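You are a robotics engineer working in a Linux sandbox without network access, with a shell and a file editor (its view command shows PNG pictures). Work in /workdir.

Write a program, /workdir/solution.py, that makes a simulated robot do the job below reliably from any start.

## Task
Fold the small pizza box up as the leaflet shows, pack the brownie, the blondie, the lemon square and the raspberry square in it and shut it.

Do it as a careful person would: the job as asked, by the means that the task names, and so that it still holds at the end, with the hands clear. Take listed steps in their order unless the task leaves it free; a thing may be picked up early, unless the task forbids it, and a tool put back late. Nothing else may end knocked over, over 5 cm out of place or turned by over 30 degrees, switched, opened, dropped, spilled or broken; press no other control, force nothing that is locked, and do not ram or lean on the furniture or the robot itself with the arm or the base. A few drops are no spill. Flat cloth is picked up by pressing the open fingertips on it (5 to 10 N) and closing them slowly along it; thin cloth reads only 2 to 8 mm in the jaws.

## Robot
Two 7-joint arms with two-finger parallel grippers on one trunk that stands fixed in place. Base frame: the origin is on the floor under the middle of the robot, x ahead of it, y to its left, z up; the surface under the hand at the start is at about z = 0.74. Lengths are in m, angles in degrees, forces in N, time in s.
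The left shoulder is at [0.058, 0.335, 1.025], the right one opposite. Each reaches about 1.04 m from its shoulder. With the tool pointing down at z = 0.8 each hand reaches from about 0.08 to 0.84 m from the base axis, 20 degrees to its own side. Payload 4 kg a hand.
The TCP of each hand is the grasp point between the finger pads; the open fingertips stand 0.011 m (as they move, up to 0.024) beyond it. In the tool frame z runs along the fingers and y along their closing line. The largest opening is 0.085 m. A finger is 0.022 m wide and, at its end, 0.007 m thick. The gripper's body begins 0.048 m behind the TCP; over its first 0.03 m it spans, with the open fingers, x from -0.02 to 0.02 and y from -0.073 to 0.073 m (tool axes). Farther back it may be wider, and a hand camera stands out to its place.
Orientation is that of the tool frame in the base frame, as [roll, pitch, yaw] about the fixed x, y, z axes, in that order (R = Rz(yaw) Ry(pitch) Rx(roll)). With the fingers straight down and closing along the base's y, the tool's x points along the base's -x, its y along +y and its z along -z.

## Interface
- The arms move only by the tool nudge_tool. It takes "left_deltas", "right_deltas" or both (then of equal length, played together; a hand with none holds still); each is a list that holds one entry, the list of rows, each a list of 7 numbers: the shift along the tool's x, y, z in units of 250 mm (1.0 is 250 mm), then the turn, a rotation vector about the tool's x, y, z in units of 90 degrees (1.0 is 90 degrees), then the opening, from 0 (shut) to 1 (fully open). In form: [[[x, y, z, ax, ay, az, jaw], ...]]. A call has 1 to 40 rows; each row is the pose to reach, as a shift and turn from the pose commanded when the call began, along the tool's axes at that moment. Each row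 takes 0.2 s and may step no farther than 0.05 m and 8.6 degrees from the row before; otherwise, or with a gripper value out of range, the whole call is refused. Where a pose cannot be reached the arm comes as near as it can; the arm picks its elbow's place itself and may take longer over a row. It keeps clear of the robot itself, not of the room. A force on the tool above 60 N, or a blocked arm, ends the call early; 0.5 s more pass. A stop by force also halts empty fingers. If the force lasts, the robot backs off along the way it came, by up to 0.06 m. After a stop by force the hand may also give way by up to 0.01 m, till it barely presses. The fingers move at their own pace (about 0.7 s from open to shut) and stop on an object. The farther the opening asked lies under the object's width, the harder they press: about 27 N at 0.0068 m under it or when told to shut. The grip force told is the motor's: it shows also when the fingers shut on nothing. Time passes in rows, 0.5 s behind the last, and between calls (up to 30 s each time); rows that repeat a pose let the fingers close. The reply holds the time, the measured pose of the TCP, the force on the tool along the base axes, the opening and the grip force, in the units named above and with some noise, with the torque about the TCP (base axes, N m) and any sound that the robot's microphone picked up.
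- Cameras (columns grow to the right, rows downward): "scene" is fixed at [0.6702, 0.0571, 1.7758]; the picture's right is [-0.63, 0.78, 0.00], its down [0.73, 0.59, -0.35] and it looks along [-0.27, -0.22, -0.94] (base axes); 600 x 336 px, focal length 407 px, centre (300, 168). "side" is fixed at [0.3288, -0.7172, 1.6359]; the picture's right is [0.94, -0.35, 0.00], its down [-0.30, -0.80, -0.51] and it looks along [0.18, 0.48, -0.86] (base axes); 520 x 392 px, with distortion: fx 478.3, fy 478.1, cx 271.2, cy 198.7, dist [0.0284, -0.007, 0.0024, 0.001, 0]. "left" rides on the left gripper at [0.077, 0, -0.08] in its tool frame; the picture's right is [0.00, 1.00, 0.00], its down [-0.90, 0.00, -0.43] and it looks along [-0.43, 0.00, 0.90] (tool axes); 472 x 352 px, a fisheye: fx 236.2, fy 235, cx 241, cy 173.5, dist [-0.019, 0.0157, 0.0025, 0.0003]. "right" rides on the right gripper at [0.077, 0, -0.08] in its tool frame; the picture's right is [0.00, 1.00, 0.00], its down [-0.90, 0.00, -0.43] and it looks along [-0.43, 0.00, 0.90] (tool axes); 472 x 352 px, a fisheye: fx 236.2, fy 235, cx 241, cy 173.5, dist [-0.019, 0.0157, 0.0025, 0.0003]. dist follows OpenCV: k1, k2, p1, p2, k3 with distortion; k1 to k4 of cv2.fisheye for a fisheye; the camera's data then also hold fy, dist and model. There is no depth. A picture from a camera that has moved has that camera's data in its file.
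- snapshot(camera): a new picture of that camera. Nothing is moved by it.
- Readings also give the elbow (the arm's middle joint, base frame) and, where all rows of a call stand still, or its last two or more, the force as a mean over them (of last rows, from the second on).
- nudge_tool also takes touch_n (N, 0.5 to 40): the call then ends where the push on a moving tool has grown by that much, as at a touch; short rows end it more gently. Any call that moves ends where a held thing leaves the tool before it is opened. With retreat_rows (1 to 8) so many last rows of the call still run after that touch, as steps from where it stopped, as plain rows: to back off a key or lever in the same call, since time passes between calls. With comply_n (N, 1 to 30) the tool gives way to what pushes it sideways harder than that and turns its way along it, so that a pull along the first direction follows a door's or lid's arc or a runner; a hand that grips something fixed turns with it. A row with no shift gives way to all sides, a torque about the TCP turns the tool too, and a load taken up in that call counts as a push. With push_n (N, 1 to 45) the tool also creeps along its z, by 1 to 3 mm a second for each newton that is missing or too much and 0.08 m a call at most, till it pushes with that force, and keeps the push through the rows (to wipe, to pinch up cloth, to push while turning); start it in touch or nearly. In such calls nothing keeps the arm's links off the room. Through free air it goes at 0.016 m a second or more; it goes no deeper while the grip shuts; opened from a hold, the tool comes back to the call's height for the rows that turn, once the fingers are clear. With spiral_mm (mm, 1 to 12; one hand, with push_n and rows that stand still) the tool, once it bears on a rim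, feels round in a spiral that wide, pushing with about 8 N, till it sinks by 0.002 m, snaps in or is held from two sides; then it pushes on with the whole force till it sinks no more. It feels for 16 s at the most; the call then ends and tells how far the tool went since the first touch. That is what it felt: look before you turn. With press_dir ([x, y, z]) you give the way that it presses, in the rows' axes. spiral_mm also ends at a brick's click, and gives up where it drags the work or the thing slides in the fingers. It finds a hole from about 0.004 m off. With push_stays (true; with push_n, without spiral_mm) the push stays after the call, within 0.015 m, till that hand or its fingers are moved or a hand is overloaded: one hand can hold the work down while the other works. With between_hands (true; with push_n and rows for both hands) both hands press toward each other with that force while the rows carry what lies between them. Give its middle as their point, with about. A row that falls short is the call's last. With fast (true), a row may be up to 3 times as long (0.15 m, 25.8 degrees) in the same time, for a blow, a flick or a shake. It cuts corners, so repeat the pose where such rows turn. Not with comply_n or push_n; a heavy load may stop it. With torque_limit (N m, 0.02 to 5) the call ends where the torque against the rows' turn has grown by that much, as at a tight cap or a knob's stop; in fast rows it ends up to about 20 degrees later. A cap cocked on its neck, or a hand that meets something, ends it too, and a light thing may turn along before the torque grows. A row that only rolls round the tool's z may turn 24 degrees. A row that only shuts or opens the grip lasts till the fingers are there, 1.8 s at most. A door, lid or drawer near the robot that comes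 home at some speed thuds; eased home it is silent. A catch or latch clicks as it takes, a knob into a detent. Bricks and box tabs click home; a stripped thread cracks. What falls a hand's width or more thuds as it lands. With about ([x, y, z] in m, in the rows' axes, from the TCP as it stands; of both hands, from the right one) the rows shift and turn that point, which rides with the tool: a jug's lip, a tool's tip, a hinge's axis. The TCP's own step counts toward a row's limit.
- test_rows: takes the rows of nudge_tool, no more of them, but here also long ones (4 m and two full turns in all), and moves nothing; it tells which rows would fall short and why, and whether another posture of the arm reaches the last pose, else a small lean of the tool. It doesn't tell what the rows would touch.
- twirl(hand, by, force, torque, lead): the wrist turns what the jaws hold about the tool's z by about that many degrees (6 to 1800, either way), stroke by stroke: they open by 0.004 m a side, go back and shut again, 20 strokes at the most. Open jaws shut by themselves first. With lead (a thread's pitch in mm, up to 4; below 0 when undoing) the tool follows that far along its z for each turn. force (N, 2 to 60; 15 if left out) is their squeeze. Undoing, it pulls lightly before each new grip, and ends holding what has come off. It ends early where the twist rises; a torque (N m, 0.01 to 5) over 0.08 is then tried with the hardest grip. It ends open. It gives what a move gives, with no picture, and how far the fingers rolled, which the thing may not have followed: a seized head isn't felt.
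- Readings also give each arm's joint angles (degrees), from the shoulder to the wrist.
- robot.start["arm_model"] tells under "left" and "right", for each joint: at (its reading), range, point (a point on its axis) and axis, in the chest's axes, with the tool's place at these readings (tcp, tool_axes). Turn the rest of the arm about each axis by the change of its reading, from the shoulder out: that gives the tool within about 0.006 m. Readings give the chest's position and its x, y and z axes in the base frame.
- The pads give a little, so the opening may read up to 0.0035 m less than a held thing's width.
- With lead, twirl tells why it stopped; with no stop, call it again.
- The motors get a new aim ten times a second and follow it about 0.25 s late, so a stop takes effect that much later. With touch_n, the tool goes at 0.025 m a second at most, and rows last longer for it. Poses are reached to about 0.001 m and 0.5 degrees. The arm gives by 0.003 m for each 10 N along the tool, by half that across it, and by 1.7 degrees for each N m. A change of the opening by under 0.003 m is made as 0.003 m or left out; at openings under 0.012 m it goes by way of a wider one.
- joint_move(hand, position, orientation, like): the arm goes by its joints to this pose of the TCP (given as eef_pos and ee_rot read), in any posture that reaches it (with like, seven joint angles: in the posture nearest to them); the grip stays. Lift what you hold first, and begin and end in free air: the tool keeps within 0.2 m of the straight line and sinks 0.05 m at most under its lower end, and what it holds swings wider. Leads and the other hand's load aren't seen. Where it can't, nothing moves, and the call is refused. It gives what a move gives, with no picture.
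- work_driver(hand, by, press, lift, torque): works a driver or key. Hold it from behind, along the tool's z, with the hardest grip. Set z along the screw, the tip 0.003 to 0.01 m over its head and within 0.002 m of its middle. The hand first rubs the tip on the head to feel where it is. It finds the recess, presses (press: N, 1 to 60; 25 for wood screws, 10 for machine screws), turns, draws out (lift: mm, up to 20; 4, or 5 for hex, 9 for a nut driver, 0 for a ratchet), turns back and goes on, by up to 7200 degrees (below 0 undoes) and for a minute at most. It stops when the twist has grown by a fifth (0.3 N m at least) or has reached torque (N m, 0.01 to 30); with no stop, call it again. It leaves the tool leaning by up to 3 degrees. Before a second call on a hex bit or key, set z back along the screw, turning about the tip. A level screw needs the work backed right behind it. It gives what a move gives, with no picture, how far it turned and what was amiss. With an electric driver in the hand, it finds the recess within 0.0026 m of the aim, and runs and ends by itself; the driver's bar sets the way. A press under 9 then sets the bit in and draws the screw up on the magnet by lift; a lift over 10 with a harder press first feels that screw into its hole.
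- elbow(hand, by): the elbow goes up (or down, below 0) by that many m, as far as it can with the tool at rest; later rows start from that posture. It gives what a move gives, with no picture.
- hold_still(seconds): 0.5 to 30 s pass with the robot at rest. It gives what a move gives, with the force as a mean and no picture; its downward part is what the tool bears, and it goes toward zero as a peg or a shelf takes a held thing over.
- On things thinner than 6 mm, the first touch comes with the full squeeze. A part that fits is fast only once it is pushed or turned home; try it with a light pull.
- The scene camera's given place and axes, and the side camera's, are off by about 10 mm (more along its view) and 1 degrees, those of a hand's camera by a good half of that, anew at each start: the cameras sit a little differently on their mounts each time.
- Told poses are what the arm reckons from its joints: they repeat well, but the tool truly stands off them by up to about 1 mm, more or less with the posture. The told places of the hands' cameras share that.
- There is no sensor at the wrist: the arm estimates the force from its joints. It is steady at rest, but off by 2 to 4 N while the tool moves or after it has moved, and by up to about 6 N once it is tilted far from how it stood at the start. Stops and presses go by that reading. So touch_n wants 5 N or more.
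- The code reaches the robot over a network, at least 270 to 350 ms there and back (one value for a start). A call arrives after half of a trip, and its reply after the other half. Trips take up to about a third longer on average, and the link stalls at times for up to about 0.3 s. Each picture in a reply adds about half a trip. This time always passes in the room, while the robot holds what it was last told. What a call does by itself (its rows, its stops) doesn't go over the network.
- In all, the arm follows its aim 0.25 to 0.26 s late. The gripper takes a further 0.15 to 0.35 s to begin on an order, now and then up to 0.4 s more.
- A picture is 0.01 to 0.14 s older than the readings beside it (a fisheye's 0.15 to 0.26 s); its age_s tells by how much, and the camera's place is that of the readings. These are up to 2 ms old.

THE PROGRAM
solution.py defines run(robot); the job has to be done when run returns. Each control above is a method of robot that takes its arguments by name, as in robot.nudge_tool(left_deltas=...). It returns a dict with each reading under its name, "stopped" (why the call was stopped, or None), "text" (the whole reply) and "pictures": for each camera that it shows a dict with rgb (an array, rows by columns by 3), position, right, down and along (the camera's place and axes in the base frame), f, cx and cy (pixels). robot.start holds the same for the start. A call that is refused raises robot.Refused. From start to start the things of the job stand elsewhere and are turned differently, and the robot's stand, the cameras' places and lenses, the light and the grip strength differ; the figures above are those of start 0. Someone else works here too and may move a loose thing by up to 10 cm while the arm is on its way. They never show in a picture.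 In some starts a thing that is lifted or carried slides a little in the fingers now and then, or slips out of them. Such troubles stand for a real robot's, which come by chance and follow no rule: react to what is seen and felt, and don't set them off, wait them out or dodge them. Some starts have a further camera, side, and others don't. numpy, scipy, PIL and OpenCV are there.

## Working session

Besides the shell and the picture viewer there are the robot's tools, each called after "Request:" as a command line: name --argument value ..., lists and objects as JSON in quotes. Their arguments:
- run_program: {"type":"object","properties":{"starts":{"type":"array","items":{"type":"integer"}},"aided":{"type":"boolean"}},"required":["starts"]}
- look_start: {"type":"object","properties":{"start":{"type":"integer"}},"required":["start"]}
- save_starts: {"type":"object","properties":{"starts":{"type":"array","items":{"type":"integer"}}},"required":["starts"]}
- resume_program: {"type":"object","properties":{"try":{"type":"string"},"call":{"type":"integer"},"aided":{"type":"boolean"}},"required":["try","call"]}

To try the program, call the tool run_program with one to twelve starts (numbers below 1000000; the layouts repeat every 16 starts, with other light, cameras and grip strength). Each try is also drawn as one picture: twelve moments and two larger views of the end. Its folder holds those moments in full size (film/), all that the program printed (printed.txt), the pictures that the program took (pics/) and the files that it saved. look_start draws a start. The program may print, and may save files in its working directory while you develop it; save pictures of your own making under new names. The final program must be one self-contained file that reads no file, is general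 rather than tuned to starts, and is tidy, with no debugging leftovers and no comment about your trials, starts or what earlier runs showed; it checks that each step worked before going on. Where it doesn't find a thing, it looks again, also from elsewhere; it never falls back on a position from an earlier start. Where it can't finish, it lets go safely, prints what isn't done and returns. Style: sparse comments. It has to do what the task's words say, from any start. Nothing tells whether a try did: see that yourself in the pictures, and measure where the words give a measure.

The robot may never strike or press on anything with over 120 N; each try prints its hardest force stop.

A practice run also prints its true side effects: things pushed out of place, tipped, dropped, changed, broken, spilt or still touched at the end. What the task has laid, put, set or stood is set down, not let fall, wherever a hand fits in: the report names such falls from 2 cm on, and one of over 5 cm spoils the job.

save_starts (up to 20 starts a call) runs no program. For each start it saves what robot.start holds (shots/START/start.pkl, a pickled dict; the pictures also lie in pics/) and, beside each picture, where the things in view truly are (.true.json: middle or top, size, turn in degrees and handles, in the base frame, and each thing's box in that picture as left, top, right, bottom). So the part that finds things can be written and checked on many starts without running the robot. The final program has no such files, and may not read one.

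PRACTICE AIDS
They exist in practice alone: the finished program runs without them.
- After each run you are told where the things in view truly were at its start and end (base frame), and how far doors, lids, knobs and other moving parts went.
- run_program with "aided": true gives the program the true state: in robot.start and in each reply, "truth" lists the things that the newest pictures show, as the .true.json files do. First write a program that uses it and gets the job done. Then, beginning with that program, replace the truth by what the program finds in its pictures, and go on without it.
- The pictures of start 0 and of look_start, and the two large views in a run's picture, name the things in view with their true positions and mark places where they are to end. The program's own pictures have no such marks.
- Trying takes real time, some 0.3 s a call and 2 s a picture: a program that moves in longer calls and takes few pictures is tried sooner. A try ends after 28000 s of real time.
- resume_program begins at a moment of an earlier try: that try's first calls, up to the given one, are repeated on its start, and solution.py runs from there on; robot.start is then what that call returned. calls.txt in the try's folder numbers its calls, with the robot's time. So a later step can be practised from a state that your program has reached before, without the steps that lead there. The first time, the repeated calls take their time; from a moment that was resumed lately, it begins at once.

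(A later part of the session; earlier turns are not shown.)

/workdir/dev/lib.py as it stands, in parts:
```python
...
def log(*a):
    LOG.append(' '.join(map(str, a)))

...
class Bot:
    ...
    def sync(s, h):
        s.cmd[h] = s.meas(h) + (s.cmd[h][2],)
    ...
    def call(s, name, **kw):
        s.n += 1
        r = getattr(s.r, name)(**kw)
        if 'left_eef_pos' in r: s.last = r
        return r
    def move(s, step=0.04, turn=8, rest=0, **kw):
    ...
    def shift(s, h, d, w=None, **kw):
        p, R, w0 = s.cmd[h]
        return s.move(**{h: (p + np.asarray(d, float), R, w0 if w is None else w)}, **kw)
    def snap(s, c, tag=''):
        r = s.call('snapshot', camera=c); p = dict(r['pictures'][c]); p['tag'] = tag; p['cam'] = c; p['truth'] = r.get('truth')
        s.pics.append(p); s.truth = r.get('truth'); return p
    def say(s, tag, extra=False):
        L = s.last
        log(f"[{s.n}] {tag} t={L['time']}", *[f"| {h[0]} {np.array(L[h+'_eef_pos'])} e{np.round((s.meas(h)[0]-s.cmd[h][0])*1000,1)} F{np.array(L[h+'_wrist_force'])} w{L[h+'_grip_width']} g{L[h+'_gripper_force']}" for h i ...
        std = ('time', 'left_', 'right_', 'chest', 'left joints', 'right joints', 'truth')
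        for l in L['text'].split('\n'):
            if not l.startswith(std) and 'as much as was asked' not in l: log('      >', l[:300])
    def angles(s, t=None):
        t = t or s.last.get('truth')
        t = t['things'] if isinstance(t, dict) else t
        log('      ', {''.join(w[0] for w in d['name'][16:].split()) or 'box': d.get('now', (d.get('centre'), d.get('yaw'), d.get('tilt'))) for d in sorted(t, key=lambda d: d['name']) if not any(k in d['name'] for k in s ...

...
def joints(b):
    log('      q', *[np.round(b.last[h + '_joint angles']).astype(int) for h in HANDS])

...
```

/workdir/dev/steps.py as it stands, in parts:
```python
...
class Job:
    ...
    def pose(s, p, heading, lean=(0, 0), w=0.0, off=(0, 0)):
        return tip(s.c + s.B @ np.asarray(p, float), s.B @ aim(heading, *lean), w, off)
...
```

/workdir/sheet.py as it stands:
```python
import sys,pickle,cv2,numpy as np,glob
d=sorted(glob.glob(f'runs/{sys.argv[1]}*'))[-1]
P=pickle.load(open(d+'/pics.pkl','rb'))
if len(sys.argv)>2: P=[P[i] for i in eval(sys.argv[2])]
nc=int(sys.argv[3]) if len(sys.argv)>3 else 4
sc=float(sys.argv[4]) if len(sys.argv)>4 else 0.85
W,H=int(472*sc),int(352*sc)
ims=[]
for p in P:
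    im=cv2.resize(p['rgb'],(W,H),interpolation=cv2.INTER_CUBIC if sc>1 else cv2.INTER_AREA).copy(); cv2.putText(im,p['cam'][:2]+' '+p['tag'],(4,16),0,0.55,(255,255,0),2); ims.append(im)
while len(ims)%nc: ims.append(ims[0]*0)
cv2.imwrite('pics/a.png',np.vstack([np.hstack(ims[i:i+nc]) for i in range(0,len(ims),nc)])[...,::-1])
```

```bash
cd /workdir; ls; cat dev/lib.py; cat dev/steps.py
```

```text
cam.py
dev
hull.py
last.sh
mk.sh
pics
runs
sheet.py
shots
solution.py
start0
t.py
tab.py
import pickle
import numpy as np
import cv2
from scipy.spatial.transform import Rotation as Ro
np.set_printoptions(suppress=True, precision=4, linewidth=200)
X, Y, Z = np.eye(3)
HANDS = ('left', 'right')

def rot(axis, deg):
    return Ro.from_rotvec(np.asarray(axis, float) * np.radians(deg)).as_matrix()

def reach(w):
    return 0.011 + np.sqrt(0.0575 ** 2 - (w / 2 - 0.0057) ** 2) - 0.044

def down(yaw):
    """tool pointing down, camera side (tool x) at this heading"""
    return rot(Z, yaw) @ np.diag([1., -1., -1.])

LOG = []
def log(*a):
    LOG.append(' '.join(map(str, a)))

class Arm:
    def __init__(s, start, hand):
        m = start['arm_model'][hand]
        s.at, s.range, s.point, s.axis = (np.array(m[k], float) for k in ('at', 'range', 'point', 'axis'))
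        s.axis /= np.linalg.norm(s.axis, axis=1)[:, None]
        s.chest = np.array(start['chest position'])
        s.tcp = np.array(m['tcp']); s.R = Ro.from_matrix(np.array(m['tool_axes']).T).as_matrix()
    def fk(s, q):
        R, t, pts, axes = np.eye(3), s.chest.copy(), [], []
        for T, c, a in zip(Ro.from_rotvec(s.axis * np.radians(q - s.at)[:, None]).as_matrix(), s.point, s.axis):
            pts.append(R @ c + t); axes.append(R @ a)
            t = t + R @ (c - T @ c); R = R @ T
        return R @ s.tcp + t, R @ s.R, np.array(pts), np.array(axes)
    def ik(s, p, R, q, rest=None):
        q = np.array(q, float)
        for i in range(60):
            p0, R0, pts, axes = s.fk(q)
            e = np.r_[p - p0, 0.3 * Ro.from_matrix(R @ R0.T).as_rotvec()]
            J = np.vstack([np.cross(axes, p0 - pts).T, 0.3 * axes.T])
            Ji = J.T @ np.linalg.inv(J @ J.T + 1e-4 * np.eye(6))
            d = Ji @ e
            if rest is not None and i < 40: d += (np.eye(7) - Ji @ J) @ np.radians(rest(q)) * 0.3
            elif np.linalg.norm(e) < 1e-4: break
            q += np.degrees(d / max(1, abs(d).max() / 0.3))
        return q, np.linalg.norm(e)

class Bot:
    def __init__(s, robot):
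        s.r = robot; s.last = robot.start; s.cmd = {}; s.n = 0; s.show = HANDS; s.pics = []; s.mute = ()
        for h in HANDS:
            s.cmd[h] = s.meas(h) + (s.last[h + '_grip_width'],)
    def meas(s, h):
        return np.array(s.last[h + '_eef_pos']), Ro.from_euler('xyz', s.last[h + '_ee_rot'], degrees=True).as_matrix()
    def sync(s, h):
        s.cmd[h] = s.meas(h) + (s.cmd[h][2],)
    def force(s, h):
        return np.array(s.last[h + '_wrist_force'])
    def call(s, name, **kw):
        s.n += 1
        r = getattr(s.r, name)(**kw)
        if 'left_eef_pos' in r: s.last = r
        return r
    def move(s, step=0.04, turn=8, rest=0, **kw):
        paths = {h: kw.pop(h) for h in HANDS if h in kw}
        paths = {h: [p] if isinstance(p, tuple) else p for h, p in paths.items()}
        rows = {h: [] for h in paths}; cur = {h: s.cmd[h] for h in paths}
        for i in range(max(map(len, paths.values()))):
            nxt = {h: p[min(i, len(p) - 1)] for h, p in paths.items()}
            rv = {h: Ro.from_matrix(cur[h][1].T @ nxt[h][1]).as_rotvec() for h in paths}
            n = int(np.ceil(max(max(np.linalg.norm(nxt[h][0] - cur[h][0]) / step, np.degrees(np.linalg.norm(rv[h])) / turn, 1e-3) for h in paths)))
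            for h in paths:
                for k in range(1, n + 1):
                    rows[h].append((cur[h][0] + (nxt[h][0] - cur[h][0]) * k / n, cur[h][1] @ Ro.from_rotvec(rv[h] * k / n).as_matrix(), nxt[h][2]))
            cur = nxt
        for h in rows: rows[h] += [rows[h][-1]] * rest
        total = len(next(iter(rows.values())))
        i = 0
        while i < total:
            j = i + 1
            while j < min(total, i + 40) and all(Ro.from_matrix(s.cmd[h][1].T @ rows[h][j][1]).magnitude() < 2.9 for h in rows): j += 1
            args = {}
            for h in rows:
                p0, R0, _ = s.cmd[h]
                args[h + '_deltas'] = [[[float(v) for v in np.r_[R0.T @ (p - p0) / 0.25, Ro.from_matrix(R0.T @ R).as_rotvec(degrees=True) / 90, np.clip(w / 0.085, 0, 1)]] for p, R, w in rows[h][i:j]]]
            r = s.call('nudge_tool', **args, **kw)
            for h in rows:
                s.cmd[h] = rows[h][j - 1]
                short = [l for l in r['text'].split('\n') if 'short' in l or 'out of reach' in l]
                if short: log('   !!', s.n, short[0][:200])
                if r['stopped'] or 'push_n' in kw or short: s.sync(h)
            if r['stopped']: break
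            i = j
        return r
    def shift(s, h, d, w=None, **kw):
        p, R, w0 = s.cmd[h]
        return s.move(**{h: (p + np.asarray(d, float), R, w0 if w is None else w)}, **kw)
    def snap(s, c, tag=''):
        r = s.call('snapshot', camera=c); p = dict(r['pictures'][c]); p['tag'] = tag; p['cam'] = c; p['truth'] = r.get('truth')
        s.pics.append(p); s.truth = r.get('truth'); return p
    def say(s, tag, extra=False):
        L = s.last
        log(f"[{s.n}] {tag} t={L['time']}", *[f"| {h[0]} {np.array(L[h+'_eef_pos'])} e{np.round((s.meas(h)[0]-s.cmd[h][0])*1000,1)} F{np.array(L[h+'_wrist_force'])} w{L[h+'_grip_width']} g{L[h+'_gripper_force']}" for h in s.show], 'STOP' if L['stopped'] else '')
        std = ('time', 'left_', 'right_', 'chest', 'left joints', 'right joints', 'truth')
        for l in L['text'].split('\n'):
            if not l.startswith(std) and 'as much as was asked' not in l: log('      >', l[:300])
    def angles(s, t=None):
        t = t or s.last.get('truth')
        t = t['things'] if isinstance(t, dict) else t
        log('      ', {''.join(w[0] for w in d['name'][16:].split()) or 'box': d.get('now', (d.get('centre'), d.get('yaw'), d.get('tilt'))) for d in sorted(t, key=lambda d: d['name']) if not any(k in d['name'] for k in s.mute) and d['name'].startswith('small') and 'inside' not in d['name'] and d.get('now', 1) != 0})

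def tip(p, R, w, off=(0, 0)):
    """pose with the point `off` (tool x, y) of the fingertips' end plane at p"""
    return (np.asarray(p, float) - R @ np.array([off[0], off[1], reach(w)]), R, w)

def run(robot):
    b = Bot(robot)
    try:
        main(b)
    finally:
        open('log.txt', 'w').write('\n'.join(LOG) + '\n')
        pickle.dump(b.pics, open('pics.pkl', 'wb'))

def tr(b, name=''):
    for d in b.last['truth']:
        if d['name'] == ('small pizza box ' + name).strip(): return d

def boxframe(b):
    d = tr(b); return np.r_[d['centre'][:2], 0.74], rot(Z, d['yaw'])


def aim(heading, lx=0., ly=0.):
    a = np.hypot(lx, ly)
    return (rot(np.array([-ly, lx, 0]) / a, a) if a else np.eye(3)) @ down(heading)

def frame(b):
    d = tr(b); return np.r_[d['centre'][:2], 0.74], rot(Z, d['yaw'] + 180)

def joints(b):
    log('      q', *[np.round(b.last[h + '_joint angles']).astype(int) for h in HANDS])

def home(b):
    for h, s in zip(HANDS, (1, -1)):
        p = np.array([0.42, 0.25 * s, 1.0])
        q, e = Arm(b.r.start, h).ik(p, down(45 * s), [0, 20, -25, 90, 0, 70, 0], rest=lambda q: np.array([0, 0, -25 - q[2], 0, 0, 0, 0]))
        r = b.call('joint_move', hand=h, position=list(p), orientation=[180, 0, 45 * s], like=list(q)); b.sync(h)
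        log(np.round(q)); joints(b)

cosd = lambda a: np.cos(np.radians(a))
sind = lambda a: np.sin(np.radians(a))
SIDE, EAR, WALL, RISE = 0.0864, 0.088, 0.0915, 0.051
OTHER = {'left': 'right', 'right': 'left'}
SIGN = {'left': 1, 'right': -1}
NAMES = {'far': 'left side', 'near': 'right side'}

class Job:
    def __init__(s, b):
        s.b = b; s.table = 0.74; s.locate()
    def locate(s):
        t = tr(s.b)
        if t: s.c, s.B = frame(s.b); s.yaw = np.degrees(np.arctan2(s.B[1, 0], s.B[0, 0]))
    def pose(s, p, heading, lean=(0, 0), w=0.0, off=(0, 0)):
        return tip(s.c + s.B @ np.asarray(p, float), s.B @ aim(heading, *lean), w, off)
    def where(s, h, off=(0, 0)):
        p, R = s.b.meas(h)
        return s.B.T @ (p + R @ np.array([*off, reach(s.b.cmd[h][2])]) - s.c)
    def lag(s, h):
        return s.B.T @ (s.b.meas(h)[0] - s.b.cmd[h][0])
    def travel(s, h, goal, z=0.11):
        p, R, w = s.b.cmd[h]; q, S, v = goal
        top = s.table + z + 0.024
        path = [(np.r_[p[:2], max(p[2], top)], R, w)]
        h0, h1 = (unwrap(h, M) for M in (R, S))
        a, e = path[0][0], np.r_[q[:2], max(q[2], top)]
        if abs(h1 - h0) > 150: path.append(((a + e) / 2, down((h0 + h1) / 2), v))
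        s.b.move(**{h: path + [(e, S, v), goal]}); s.b.sync(h)
    def park(s, h):
        s.travel(h, tip([0.4, -0.2 + 0.3 * SIGN[h], s.table + 0.2], down(45 * SIGN[h]), 0.0))
    def hold(s, h, x, y, heading, lean, depth=0.018):
        s.travel(h, s.pose((x, y, 0.02), heading, lean))
        s.b.move(**{h: s.pose((x, y, 0.005 - depth), heading, lean)}, step=0.005); s.b.show = (h,); s.b.say('hold'); joints(s.b)
        s.locate()
    def slide(s, goal, gyaw):
        b = s.b
        for i in range(4):
            s.locate()
            if np.linalg.norm(s.c[:2] - goal) < 0.012 and abs(s.yaw - gyaw) < 4: return
            g = np.array([0, -0.117, 0]); w = 0.08; turn = (gyaw - s.yaw) * 1.3
            a = s.c + s.B @ g; e = np.r_[goal, s.table] + rot(Z, gyaw) @ g
            s.travel('right', tip(a + Z * 0.015, down(s.yaw - 90), w), 0.05)
            b.move(right=tip(a - Z * 0.004, down(s.yaw - 90), w), step=0.005)
            loops = int(abs(turn) / 16 + 0.8); path = []
            for t in np.linspace(0, 1, 12 * loops + 2)[1:]:
                ph = 2 * np.pi * loops * t
                path.append(tip(a + (e - a) * t + [0.015 * (np.cos(ph) - 1), 0.015 * np.sin(ph), -0.004], down(s.yaw - 90 + turn * t), w))
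            b.move(right=path, step=0.012)
            b.shift('right', Z * 0.03); b.angles()
    def fold(s, h, hinge, out, length, heading, over, wait=9, lean=(0, 0), name=None):
        b = s.b; b.show = (h,)
        H, n = np.r_[hinge, 0.0], np.r_[out, 0.0]
        at = lambda r, z: s.pose(H + n * (r + 0.007) + Z * z, heading, lean)
        arc = lambda a, r: at(r * cosd(a), r * sind(a))
        s.travel(h, at(length + 0.005, 0.015))
        for pre in (0.016, 0.02, 0.024):
            r = length - pre
            b.move(**{h: [at(length + 0.005, -0.007), at(r, -0.007)] + [at((r + 0.002) * cosd(a), (length - 0.004) * sind(a) - 0.002) for a in (8, 16, 24, 32)]}, step=0.004, rest=12)
            held = s.lag(h) @ n > 0.004; b.say('lift'); b.angles()
            b.move(**{h: [at(length + 0.007, length * 0.4), at(length + 0.007, 0.003)]}, step=0.012); b.angles()
            if held: break
        r = length - 0.012
        path = [at(length + 0.004, -0.002), at(r, -0.002)] + [arc(a, r) for a in range(10, 91, 10)]
        b.move(**{h: path}, step=0.006); b.say('up'); b.angles()
        press = lambda a: at(r * cosd(a) + 0.0015 * sind(a), 0.0015 + r * sind(a) - 0.0015 * cosd(a))
        b.move(**{h: [press(a) for a in np.linspace(95, over, 10)]}, step=0.008); b.call('hold_still', seconds=wait); b.say('held'); b.angles()
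        b.move(**{h: [press(a) for a in np.linspace(over, 75, 7)] + [at(r * 0.4, 0.07)]}, step=0.015); b.angles()
    def ear(s, h, sx, sy, heading, over=152, lean=(0, 0), side=90):
        b = s.b; b.show = (h,); z = 0.022; r = 0.036
        H = np.array([sx * (SIDE + 0.035 / np.tan(np.radians(side))), sy * EAR, z])
        def at(a):
            d, t = np.array([-sx * sind(a), sy * cosd(a), 0]), np.array([-sx * cosd(a), -sy * sind(a), 0])
            return s.pose(H + r * d - t * (0.0015 + 0.01 * abs(t[0]) + 0.011 * abs(t[1])), heading, lean)
        s.travel(h, at(-75), 0.08)
        b.move(**{h: [at(a) for a in np.linspace(-60, 90, 11)]}, step=0.012); b.say('ear 90'); b.angles()
        b.move(**{h: [at(a) for a in np.linspace(100, over, 6)]}, step=0.012)
        b.call('hold_still', seconds=9); b.say('ear held'); b.angles()
        b.move(**{h: [at(a) for a in np.linspace(over, 70, 6)]}, step=0.015); b.shift(h, Z * 0.06); b.angles()

def unwrap(h, R):
    a = np.degrees(np.arctan2(R[1, 0], R[0, 0]))
    mid = -50 if h == 'left' else 20
    return (a - mid + 180) % 360 - 180 + mid

def sides(j):
    j.hold('right', 0.04, 0, -30, (12, -24), 0.014)
    j.fold('left', (-SIDE, 0), (-1, 0), 0.05, 90, 174)
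    j.park('left'); j.park('right')
    j.hold('left', -0.035, 0, -180, (-4, 24))
    j.fold('right', (SIDE, 0), (1, 0), 0.05, -90, 174)

def ears(j):
    j.ear('right', 1, -1, -90)
    j.ear('right', -1, -1, -90, lean=(6, 0))
    j.park('right'); j.park('left')
    j.hold('right', 0, -0.048, 0, (0, -25), 0.016)
    j.ear('left', -1, 1, 90)
    j.ear('left', 1, 1, 90)

def square(j):
    for sx in (1, -1):
        at = lambda d: j.pose((sx * (SIDE + 0.0085 + d), 0.05, 0.036), 90)
        j.travel('left', at(0.018), 0.07)
        j.b.move(left=[at(-0.006), at(0.01)], step=0.004); j.b.angles()

def chain(a, c, s):
    """point (y, z) on the outer face of the inner wall, s from its crease; a: front wall, c: both top creases"""
    e = lambda t: np.array([cosd(t), sind(t)])
    return np.array([WALL, 0.0015]) + RISE * e(a) + 0.0069 * e(a + c / 2) + s * e(a + c) + 0.0015 * e(a + c - 90)

def front(j):
    b = j.b; h = 'left'
    b.show = (h,)
    at = lambda y, z: j.pose((0, y + 0.007, z), 0)
    edge, top = 0.197, 0.146
    j.travel(h, at(edge + 0.005, 0.015))
    path = [at(edge + 0.005, -0.006), at(edge - 0.011, -0.006)] + [at(top + (0.039 + a * 5e-5) * cosd(a), 0.046 * sind(a) - 0.002) for a in range(8, 57, 8)]
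    b.move(left=path, step=0.004, rest=15); b.say('lift'); b.angles()
    b.move(left=[at(edge - 0.005, 0.03), at(edge + 0.006, 0.015), at(edge + 0.005, 0.002)], step=0.012); b.angles()
    log('CALL', b.n)
    for a, c, s, pre in [(0, 16, .037, .001), (6, 28, .037, .004), (15, 42, .036, .004), (35, 52, .036, .004), (60, 55, .036, .003), (90, 55, .036, .002), (93, 80, .036, 0), (93, 100, .036, 0), (93, 115, .036, 0), (93, 130, .036, 0)]:
        y, z = chain(a, c, s)
        b.move(left=at(y - pre, z), step=0.006); b.say(f'curl {a} {c}'); b.angles()
        if b.force(h)[2] > 20: break
    b.call('hold_still', seconds=8); b.angles(); b.snap('left', 'curl'); b.snap('right', 'curl')
    b.move(left=[at(*chain(a, c, 0.036)) for a, c in [(90, 100), (80, 75), (55, 60)]] + [at(0.15, 0.1)], step=0.012); b.angles(); b.snap('right', 'free')
    log('CALL', b.n)

def pinch(j):
    b = j.b; b.show = ('left',)
    def jaws(o, i):
        o, i = np.array(o), np.array(i); d = i - o
        return j.pose((0, *(o + i) / 2), 0, (0, np.degrees(np.arctan2(d[1], -d[0]))), np.linalg.norm(d))
    def wide(a):
        o = np.array([WALL + 0.04 * cosd(a) + 0.0015 * sind(a), 0.0015 + 0.04 * sind(a) - 0.0015 * cosd(a)])
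        return jaws(o, o + 0.084 * np.array([-cosd(50), sind(50)]))
    p, R, w = wide(35)
    b.move(left=[(p + j.B @ [0, 0.03, 0.06], R, w), (p + j.B @ [0, 0.025, 0.015], R, w), (p, R, w)]); b.sync('left'); joints(b)
    b.move(left=[wide(a) for a in (45, 60, 75, 93)], step=0.008); b.say('upright'); b.angles(); b.snap('right', 'upright')
    for c, zo in [(50, .04), (75, .04), (100, .037), (120, .03), (140, .022), (155, .017), (168, .015), (180, .014)]:
        b.move(left=jaws((WALL - 0.0005, zo), chain(92, c, 0.037)), step=0.004, turn=3, rest=2); b.say(f'pinch {c}'); b.angles()
    b.move(left=j.pose((0, 0.088, 0.012), 0, w=0.0), rest=4); b.say('shut'); b.angles()
    b.call('hold_still', seconds=5); b.say('wait'); b.angles()
    b.snap('right', 'pinched'); log('CALL', b.n)
    b.move(left=j.pose((0, 0.088, 0.014), 0, w=0.03), rest=4); b.say('open'); b.angles()
    b.shift('left', Z * 0.1); b.angles(); b.snap('left', 'done')
    log('CALL', b.n)
```

```bash
cd /workdir; ls dev runs; cat dev/e15.py; cat last.sh mk.sh; cat cam.py
```

```text
dev:
e1.py
e10.py
e11.py
e12.py
e13.py
e14.py
e15.py
e2.py
e3.py
e4.py
e5.py
e6.py
e7.py
e8.py
e9.py
lib.py
steps.py

runs:
002_start0
003_start7
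004_start7
005_start7
006_start7
007_start7
008_start7
009_start7
010_start7
011_start7
012_start7
013_start0
014_start0
015_start0
016_start0
017_start0
018_start0
019_start0
020_start0
021_start0
022_start0
def main(b):
    j = Job(b); b.mute = ('back',)
    square(j); log('CALL', b.n); front(j); pinch(j)
d=$(ls -d runs/* | sort | tail -1); cat $d/log.txt | sed "s/'box': ([^)]*),\? \?//; s/'//g; s/  */ /g" | cut -c1-${W:-250}; python3 sheet.py $(basename $d | cut -c1-3) "$@" 2>/dev/null
cat dev/lib.py dev/steps.py dev/$1.py > solution.py
import numpy as np, cv2
def project(c,P):
    P=np.asarray(P,float); d=P-np.asarray(c['position'])
    x=d@np.asarray(c['right']); y=d@np.asarray(c['down']); z=d@np.asarray(c['along'])
    fy=c.get('fy',c['f'])
    if c.get('model')=='fisheye':
        r=np.hypot(x,y); t=np.arctan2(r,z); k=c['dist']; t2=t*t
        s=t*(1+t2*(k[0]+t2*(k[1]+t2*(k[2]+t2*k[3]))))/np.maximum(r,1e-9)
        u,v=x*s,y*s
    else:
        u,v=x/z,y/z
        if 'dist' in c:
            k1,k2,p1,p2,k3=c['dist']; r2=u*u+v*v; s=1+r2*(k1+r2*(k2+r2*k3))
            u,v=u*s+2*p1*u*v+p2*(r2+2*u*u), v*s+p1*(r2+2*v*v)+2*p2*u*v
    return np.stack([c['cx']+c['f']*u,c['cy']+fy*v],-1)
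def rect(c,o,ex,ey,xr,yr,res):
    xs=np.arange(xr[0],xr[1],res); ys=np.arange(yr[1],yr[0],-res)
    X,Y=np.meshgrid(xs,ys)
    uv=project(c,np.asarray(o)+X[...,None]*ex+Y[...,None]*ey).astype(np.float32)
    return cv2.remap(c['rgb'],uv[...,0]-0.5,uv[...,1]-0.5,cv2.INTER_CUBIC)
```

```bash
cd /workdir
cat > dev/e16.py <<'E'
def main(b):
    j = Job(b); b.mute = ('back',)
    b.shift('right', Z * 0.06); b.sync('right'); b.cmd['left'] = b.cmd['left'][:2] + (0.0,); b.cmd['right'] = b.cmd['right'][:2] + (0.0,)
    b.say('up'); b.angles()
    at = lambda z, y=0.087: j.pose((-0.062, y, z), -90, (-33, 0), off=(0, 0))
    b.move(right=[j.pose((-0.08, -0.02, 0.09), -45, (-20, -15)), at(0.09, 0.02), at(0.075)]); b.sync('right'); b.say('over'); joints(b)
    for z in (0.058, 0.052, 0.047, 0.042, 0.038):
        b.move(right=at(z), step=0.004, rest=2); b.say(f'press {z}'); b.angles()
    b.snap('left', 'pressed'); b.snap('side', 'pressed')
    for w in (0.009, 0.013):
        b.shift('left', Z * 0, w=w, rest=4); b.say(f'loosen {w}'); b.angles()
    b.call('hold_still', seconds=4); b.angles()
    b.move(right=at(0.08), step=0.01); b.say('unpress'); b.angles()
    b.shift('left', Z * 0, w=0.04, rest=4); b.say('open'); b.angles()
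    b.snap('right', 'end')
E
sh mk.sh e16
```

```text
(no output)
```

Request:
resume_program --try "022_start0" --call 101 --aided true

```text
start 0: the program ran to its end; ended at 348 s after 15 calls; force stops 0; side effects: bake box inner is still touched; picture: runs/023_start0/film.png
truly, at the start (base frame, m): small pizza box middle [0.404, -0.208, 0.741], turned -162.0 degrees; brownie middle [0.428, 0.1, 0.762], turned 12.0 degrees; small pizza box inside top [0.404, -0.209, 0.743], turned -162.0 degrees; blondie middle [0.513, 0.114, 0.762], turned 5.0 degrees; lemon square middle [0.412, 0.199, 0.762], turned 7.0 degrees; raspberry square middle [0.497, 0.213, 0.762], turned 14.0 degrees; small pizza box left side middle [0.51, -0.172, 0.741], turned to 0.0 degrees (shut 90.0, open 0.0); small pizza box left back ear middle [0.547, -0.283, 0.741], turned to 0.0 degrees (shut 90.0, open 0.0); small pizza box back wall middle [0.441, -0.319, 0.741], turned to -0.0 degrees (shut 90.0, open 0.0); small pizza box left front ear middle [0.473, -0.061, 0.741], turned to -0.0 degrees (shut 90.0, open 0.0); small pizza box front wall middle [0.367, -0.096, 0.741], turned to -0.0 degrees (shut 90.0, open 0.0); pizza box leaflet middle [0.76, -0.247, 0.873], turned -80.0 degrees; small pizza box left lid wing middle [0.574, -0.396, 0.741], turned to 0.0 degrees (shut 90.0, open 0.0); small pizza box wall top middle [0.358, -0.069, 0.741], turned to -0.0 degrees (shut 90.0, open 0.0); small pizza box right side middle [0.297, -0.243, 0.741], turned to 0.0 degrees (shut 90.0, open 0.0); small pizza box lid middle [0.476, -0.425, 0.741], turned to 0.0 degrees (shut 90.0, open 0.0)
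truly, at the end (base frame, m): small pizza box middle [0.404, -0.193, 0.741], turned -179.0 degrees; brownie middle [0.428, 0.1, 0.762], turned 12.0 degrees; small pizza box inside top [0.404, -0.195, 0.743], turned -179.0 degrees; blondie middle [0.513, 0.114, 0.762], turned 5.0 degrees; lemon square middle [0.412, 0.199, 0.762], turned 7.0 degrees; raspberry square middle [0.497, 0.213, 0.762], turned 14.0 degrees; small pizza box inner wall middle [0.403, -0.118, 0.777], turned to 103.5 degrees (shut 90.0, open 0.0); small pizza box front wall middle [0.402, -0.1, 0.767], turned to 87.0 degrees (shut 90.0, open 0.0); small pizza box wall top middle [0.402, -0.101, 0.795], turned to 45.3 degrees (shut 90.0, open 0.0); small pizza box left front ear middle [0.459, -0.104, 0.767], turned to 89.5 degrees (shut 90.0, open 0.0); small pizza box right side middle [0.318, -0.195, 0.767], turned to 91.8 degrees (shut 90.0, open 0.0); small pizza box right back ear middle [0.348, -0.285, 0.766], turned to 84.2 degrees (shut 90.0, open 0.0); small pizza box left side middle [0.49, -0.192, 0.767], turned to 90.6 degrees (shut 90.0, open 0.0); small pizza box back wall middle [0.406, -0.311, 0.741], turned to -0.0 degrees (shut 90.0, open 0.0); small pizza box left back ear middle [0.463, -0.279, 0.767], turned to 92.5 degrees (shut 90.0, open 0.0); small pizza box lid middle [0.408, -0.423, 0.741], turned to 0.0 degrees (shut 90.0, open 0.0)
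truly, parts that move: small pizza box left side turns from 90 (shut) to 0 (open) degrees: 0 at the start, 0 to 91.2 on the way, 90.6 at the end; small pizza box left back ear turns from 90 (shut) to 0 (open) degrees: 0 at the start, 0 to 92.7 on the way, 92.5 at the end; small pizza box back wall turns from 90 (shut) to 0 (open) degrees: -0 at the start, -0.1 to -0 on the way, -0 at the end; small pizza box left front ear turns from 90 (shut) to 0 (open) degrees: -0 at the start, -0 to 90.1 on the way, 89.5 at the end; small pizza box front wall turns from 90 (shut) to 0 (open) degrees: -0 at the start, -0 to 90.6 on the way, 87 at the end; small pizza box left lid wing turns from 90 (shut) to 0 (open) degrees: 0 at the start, 0 to 0 on the way, 0 at the end; small pizza box wall top turns from 90 (shut) to 0 (open) degrees: -0 at the start, -0 to 59.4 on the way, 45.3 at the end; small pizza box right side turns from 90 (shut) to 0 (open) degrees: 0 at the start, 0 to 91.9 on the way, 91.8 at the end
```

```bash
cd /workdir; sh last.sh "[0,1,2]" 3 1
```

```text
[1] up t=326.5 | l [ 0.404 -0.111 0.7793] e[0. 0. 0.] F[-0.1 0.4 8.9] w0.0093 g24.5 | r [ 0.413 -0.2587 0.8246] e[0. 0. 0.] F[-1.5 0.7 0.6] w0.0 g21.7 
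 {fw: 90.5, iw: 120.5, lfe: 90.0, ls: 90.6, rfe: 90.0, rs: 91.8, wt: 58.9}
 !! 2 right hand out of reach, approached as far as the arm can: row 5 (row 5: joint 4 at its end (1 is at the shoulder); short by 0.018 m and 8.0 degrees)
[2] over t=328.3 | l [ 0.404 -0.111 0.7793] e[0. 0. 0.] F[0.2 0.6 9.2] w0.0093 g24.4 | r [ 0.3485 -0.237 0.843 ] e[0. 0. 0.] F[-1. -1.2 -0.7] w0.0 g21.5 
 > right hand out of reach, approached as far as the arm can: row 5 (row 5: joint 4 at its end (1 is at the shoulder); short by 0.018 m and 8.0 degrees)
 q [ 47 50 -8 81 9 49 -59] [-42 26 -50 145 10 2 -41]
 !! 3 right hand out of reach, approached as far as the arm can: row 1 (row 1: joint 4 at its end (1 is at the shoulder); short by 0.003 m and 1.0 degrees)
[3] press 0.058 t=329.4 | l [ 0.404 -0.111 0.7793] e[0. 0. 0.] F[0.1 0.4 8.7] w0.0093 g24.5 | r [ 0.3497 -0.2363 0.8428] e[0. 0. 0.] F[-0.3 0.2 0.5] w0.0 g22.2 
 > right hand out of reach, approached as far as the arm can: row 1 (row 1: joint 4 at its end (1 is at the shoulder); short by 0.003 m and 1.0 degrees)
 {fw: 90.5, iw: 120.3, lfe: 90.0, ls: 90.6, rfe: 90.0, rs: 91.8, wt: 59.2}
 !! 4 right hand out of reach, approached as far as the arm can: row 1 (row 1: joint 4 at its end (1 is at the shoulder); short by 0.003 m and 1.0 degrees)
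[4] press 0.052 t=330.5 | l [ 0.404 -0.111 0.7793] e[0. 0. 0.] F[0. 0.6 8.6] w0.0093 g25.0 | r [ 0.3495 -0.2349 0.8432] e[0. 0. 0.] F[-2.2 -2. 0.7] w0.0 g21.2 
 > right hand out of reach, approached as far as the arm can: row 1 (row 1: joint 4 at its end (1 is at the shoulder); short by 0.003 m and 1.0 degrees)
 {fw: 90.5, iw: 120.2, lfe: 90.0, ls: 90.6, rfe: 90.0, rs: 91.8, wt: 59.2}
 !! 5 right hand out of reach, approached as far as the arm can: row 1 (row 1: joint 4 at its end (1 is at the shoulder); short by 0.003 m and 1.0 degrees)
[5] press 0.047 t=331.5 | l [ 0.404 -0.1111 0.7793] e[ 0. -0.1 0. ] F[0.3 0.6 8.9] w0.0093 g25.5 | r [ 0.3504 -0.2342 0.8431] e[0. 0. 0.] F[-1.1 0.6 -0.2] w0.0 g21.6 
 > right hand out of reach, approached as far as the arm can: row 1 (row 1: joint 4 at its end (1 is at the shoulder); short by 0.003 m and 1.0 degrees)
 {fw: 90.5, iw: 120.2, lfe: 90.0, ls: 90.6, rfe: 90.0, rs: 91.8, wt: 59.3}
 !! 6 right hand out of reach, approached as far as the arm can: row 1 (row 1: joint 4 at its end (1 is at the shoulder); short by 0.003 m and 1.0 degrees)
[6] press 0.042 t=332.6 | l [ 0.404 -0.1111 0.7793] e[ 0. -0.1 0. ] F[0.1 0.5 9. ] w0.0093 g23.9 | r [ 0.3511 -0.2336 0.8433] e[0. 0. 0.] F[-1.6 -0.2 1. ] w0.0 g21.7 
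 > right hand out of reach, approached as far as the arm can: row 1 (row 1: joint 4 at its end (1 is at the shoulder); short by 0.003 m and 1.0 degrees)
 {fw: 90.5, iw: 120.1, lfe: 90.0, ls: 90.6, rfe: 90.0, rs: 91.8, wt: 59.3}
 !! 7 right hand out of reach, approached as far as the arm can: row 1 (row 1: joint 4 at its end (1 is at the shoulder); short by 0.003 m and 1.0 degrees)
[7] press 0.038 t=333.6 | l [ 0.404 -0.1111 0.7793] e[ 0. -0.1 0. ] F[0.2 0.5 8.7] w0.0093 g25.0 | r [ 0.3511 -0.2319 0.8432] e[0. 0. 0.] F[-0.6 -1. 0.2] w0.0 g21.4 
 > right hand out of reach, approached as far as the arm can: row 1 (row 1: joint 4 at its end (1 is at the shoulder); short by 0.003 m and 1.0 degrees)
 {fw: 90.5, iw: 120.1, lfe: 90.0, ls: 90.6, rfe: 90.0, rs: 91.8, wt: 59.3}
[10] loosen 0.009 t=337.2 | l [ 0.403 -0.1101 0.7796] e[-1. 0.9 0.3] F[ 1.3 -0.1 2.8] w0.0113 g8.7 | r [ 0.3512 -0.2321 0.8432] e[ 0.1 -0.2 0. ] F[-0.7 -1.1 0.2] w0.0 g20.9 
 {fw: 90.5, iw: 123.4, lfe: 90.0, ls: 90.7, rs: 91.8, wt: 52.2}
[11] loosen 0.013 t=339.0 | l [ 0.4035 -0.1107 0.7798] e[-0.5 0.3 0.5] F[0.7 1. 0.1] w0.0139 g2.8 | r [ 0.3512 -0.2321 0.8432] e[ 0.1 -0.2 0. ] F[-0.8 -1. 0.2] w0.0 g21.3 
 {fw: 90.4, iw: 122.6, lfe: 89.9, ls: 90.7, rs: 91.8, wt: 48.9}
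 {fw: 90.4, iw: 122.6, lfe: 89.9, ls: 90.7, rs: 91.8, wt: 48.9}
 !! 13 right hand out of reach, approached as far as the arm can: row 1 (row 1: joint 4 at its end (1 is at the shoulder); short by 0.008 m and 4.0 degrees)
[13] unpress t=345.1 | l [ 0.4034 -0.1108 0.7798] e[-0.6 0.2 0.5] F[0.5 1. 0. ] w0.0139 g2.1 | r [ 0.3521 -0.2315 0.8432] e[0. 0. 0.] F[-0.3 -1.8 -0.3] w0.0 g22.0 
 > right hand out of reach, approached as far as the arm can: row 1 (row 1: joint 4 at its end (1 is at the shoulder); short by 0.008 m and 4.0 degrees)
 {fw: 90.4, iw: 122.6, lfe: 89.9, ls: 90.7, rs: 91.8, wt: 48.9}
[14] open t=347.5 | l [ 0.4033 -0.111 0.7803] e[-0.7 0. 1. ] F[-1. -0.3 1.8] w0.04 g0.4 | r [ 0.352 -0.2316 0.8432] e[-0.1 -0.1 0. ] F[-0.2 -1.8 -0.2] w0.0 g21.7 
 {fw: 87.0, iw: 103.5, lfe: 89.5, ls: 90.6, rs: 91.8, wt: 45.3}
```

```bash
cd /workdir; cat > dev/e16.py <<'E'
def main(b):
    j = Job(b); b.mute = ('back',)
    b.shift('right', Z * 0.06); b.sync('right'); b.cmd['left'] = b.cmd['left'][:2] + (0.0,); b.cmd['right'] = b.cmd['right'][:2] + (0.0,)
    b.shift('left', Z * 0, w=0.03, rest=4); b.sync('left')
    b.move(left=j.pose((0.025, 0.088, 0.017), 0, (24, 0), w=0.03)); b.sync('left')
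    b.move(left=j.pose((0.025, 0.088, 0.014), 0, (24, 0), w=0.0), rest=4)
    b.say('up'); b.angles()
    at = lambda z, y=0.087: j.pose((-0.052, y, z), -90, (-4, 0), off=(0, 0))
    b.move(right=[j.pose((-0.05, -0.02, 0.09), -45, (0, -15)), at(0.09, 0.02), at(0.075)]); b.sync('right'); b.say('over'); joints(b)
    log('CALL', b.n)
    for z in (0.058, 0.052, 0.047, 0.042, 0.038):
        b.move(right=at(z), step=0.004, rest=2); b.say(f'press {z}'); b.angles()
    b.snap('left', 'pressed'); b.snap('side', 'pressed')
    for w in (0.009, 0.013):
        b.shift('left', Z * 0, w=w, rest=4); b.say(f'loosen {w}'); b.angles()
    b.call('hold_still', seconds=4); b.angles()
    b.move(right=at(0.08), step=0.01); b.say('unpress'); b.angles()
    b.shift('left', Z * 0, w=0.04, rest=4); b.say('open'); b.angles()
    b.snap('right', 'end')
E
sh mk.sh e16
```

```text
(no output)
```

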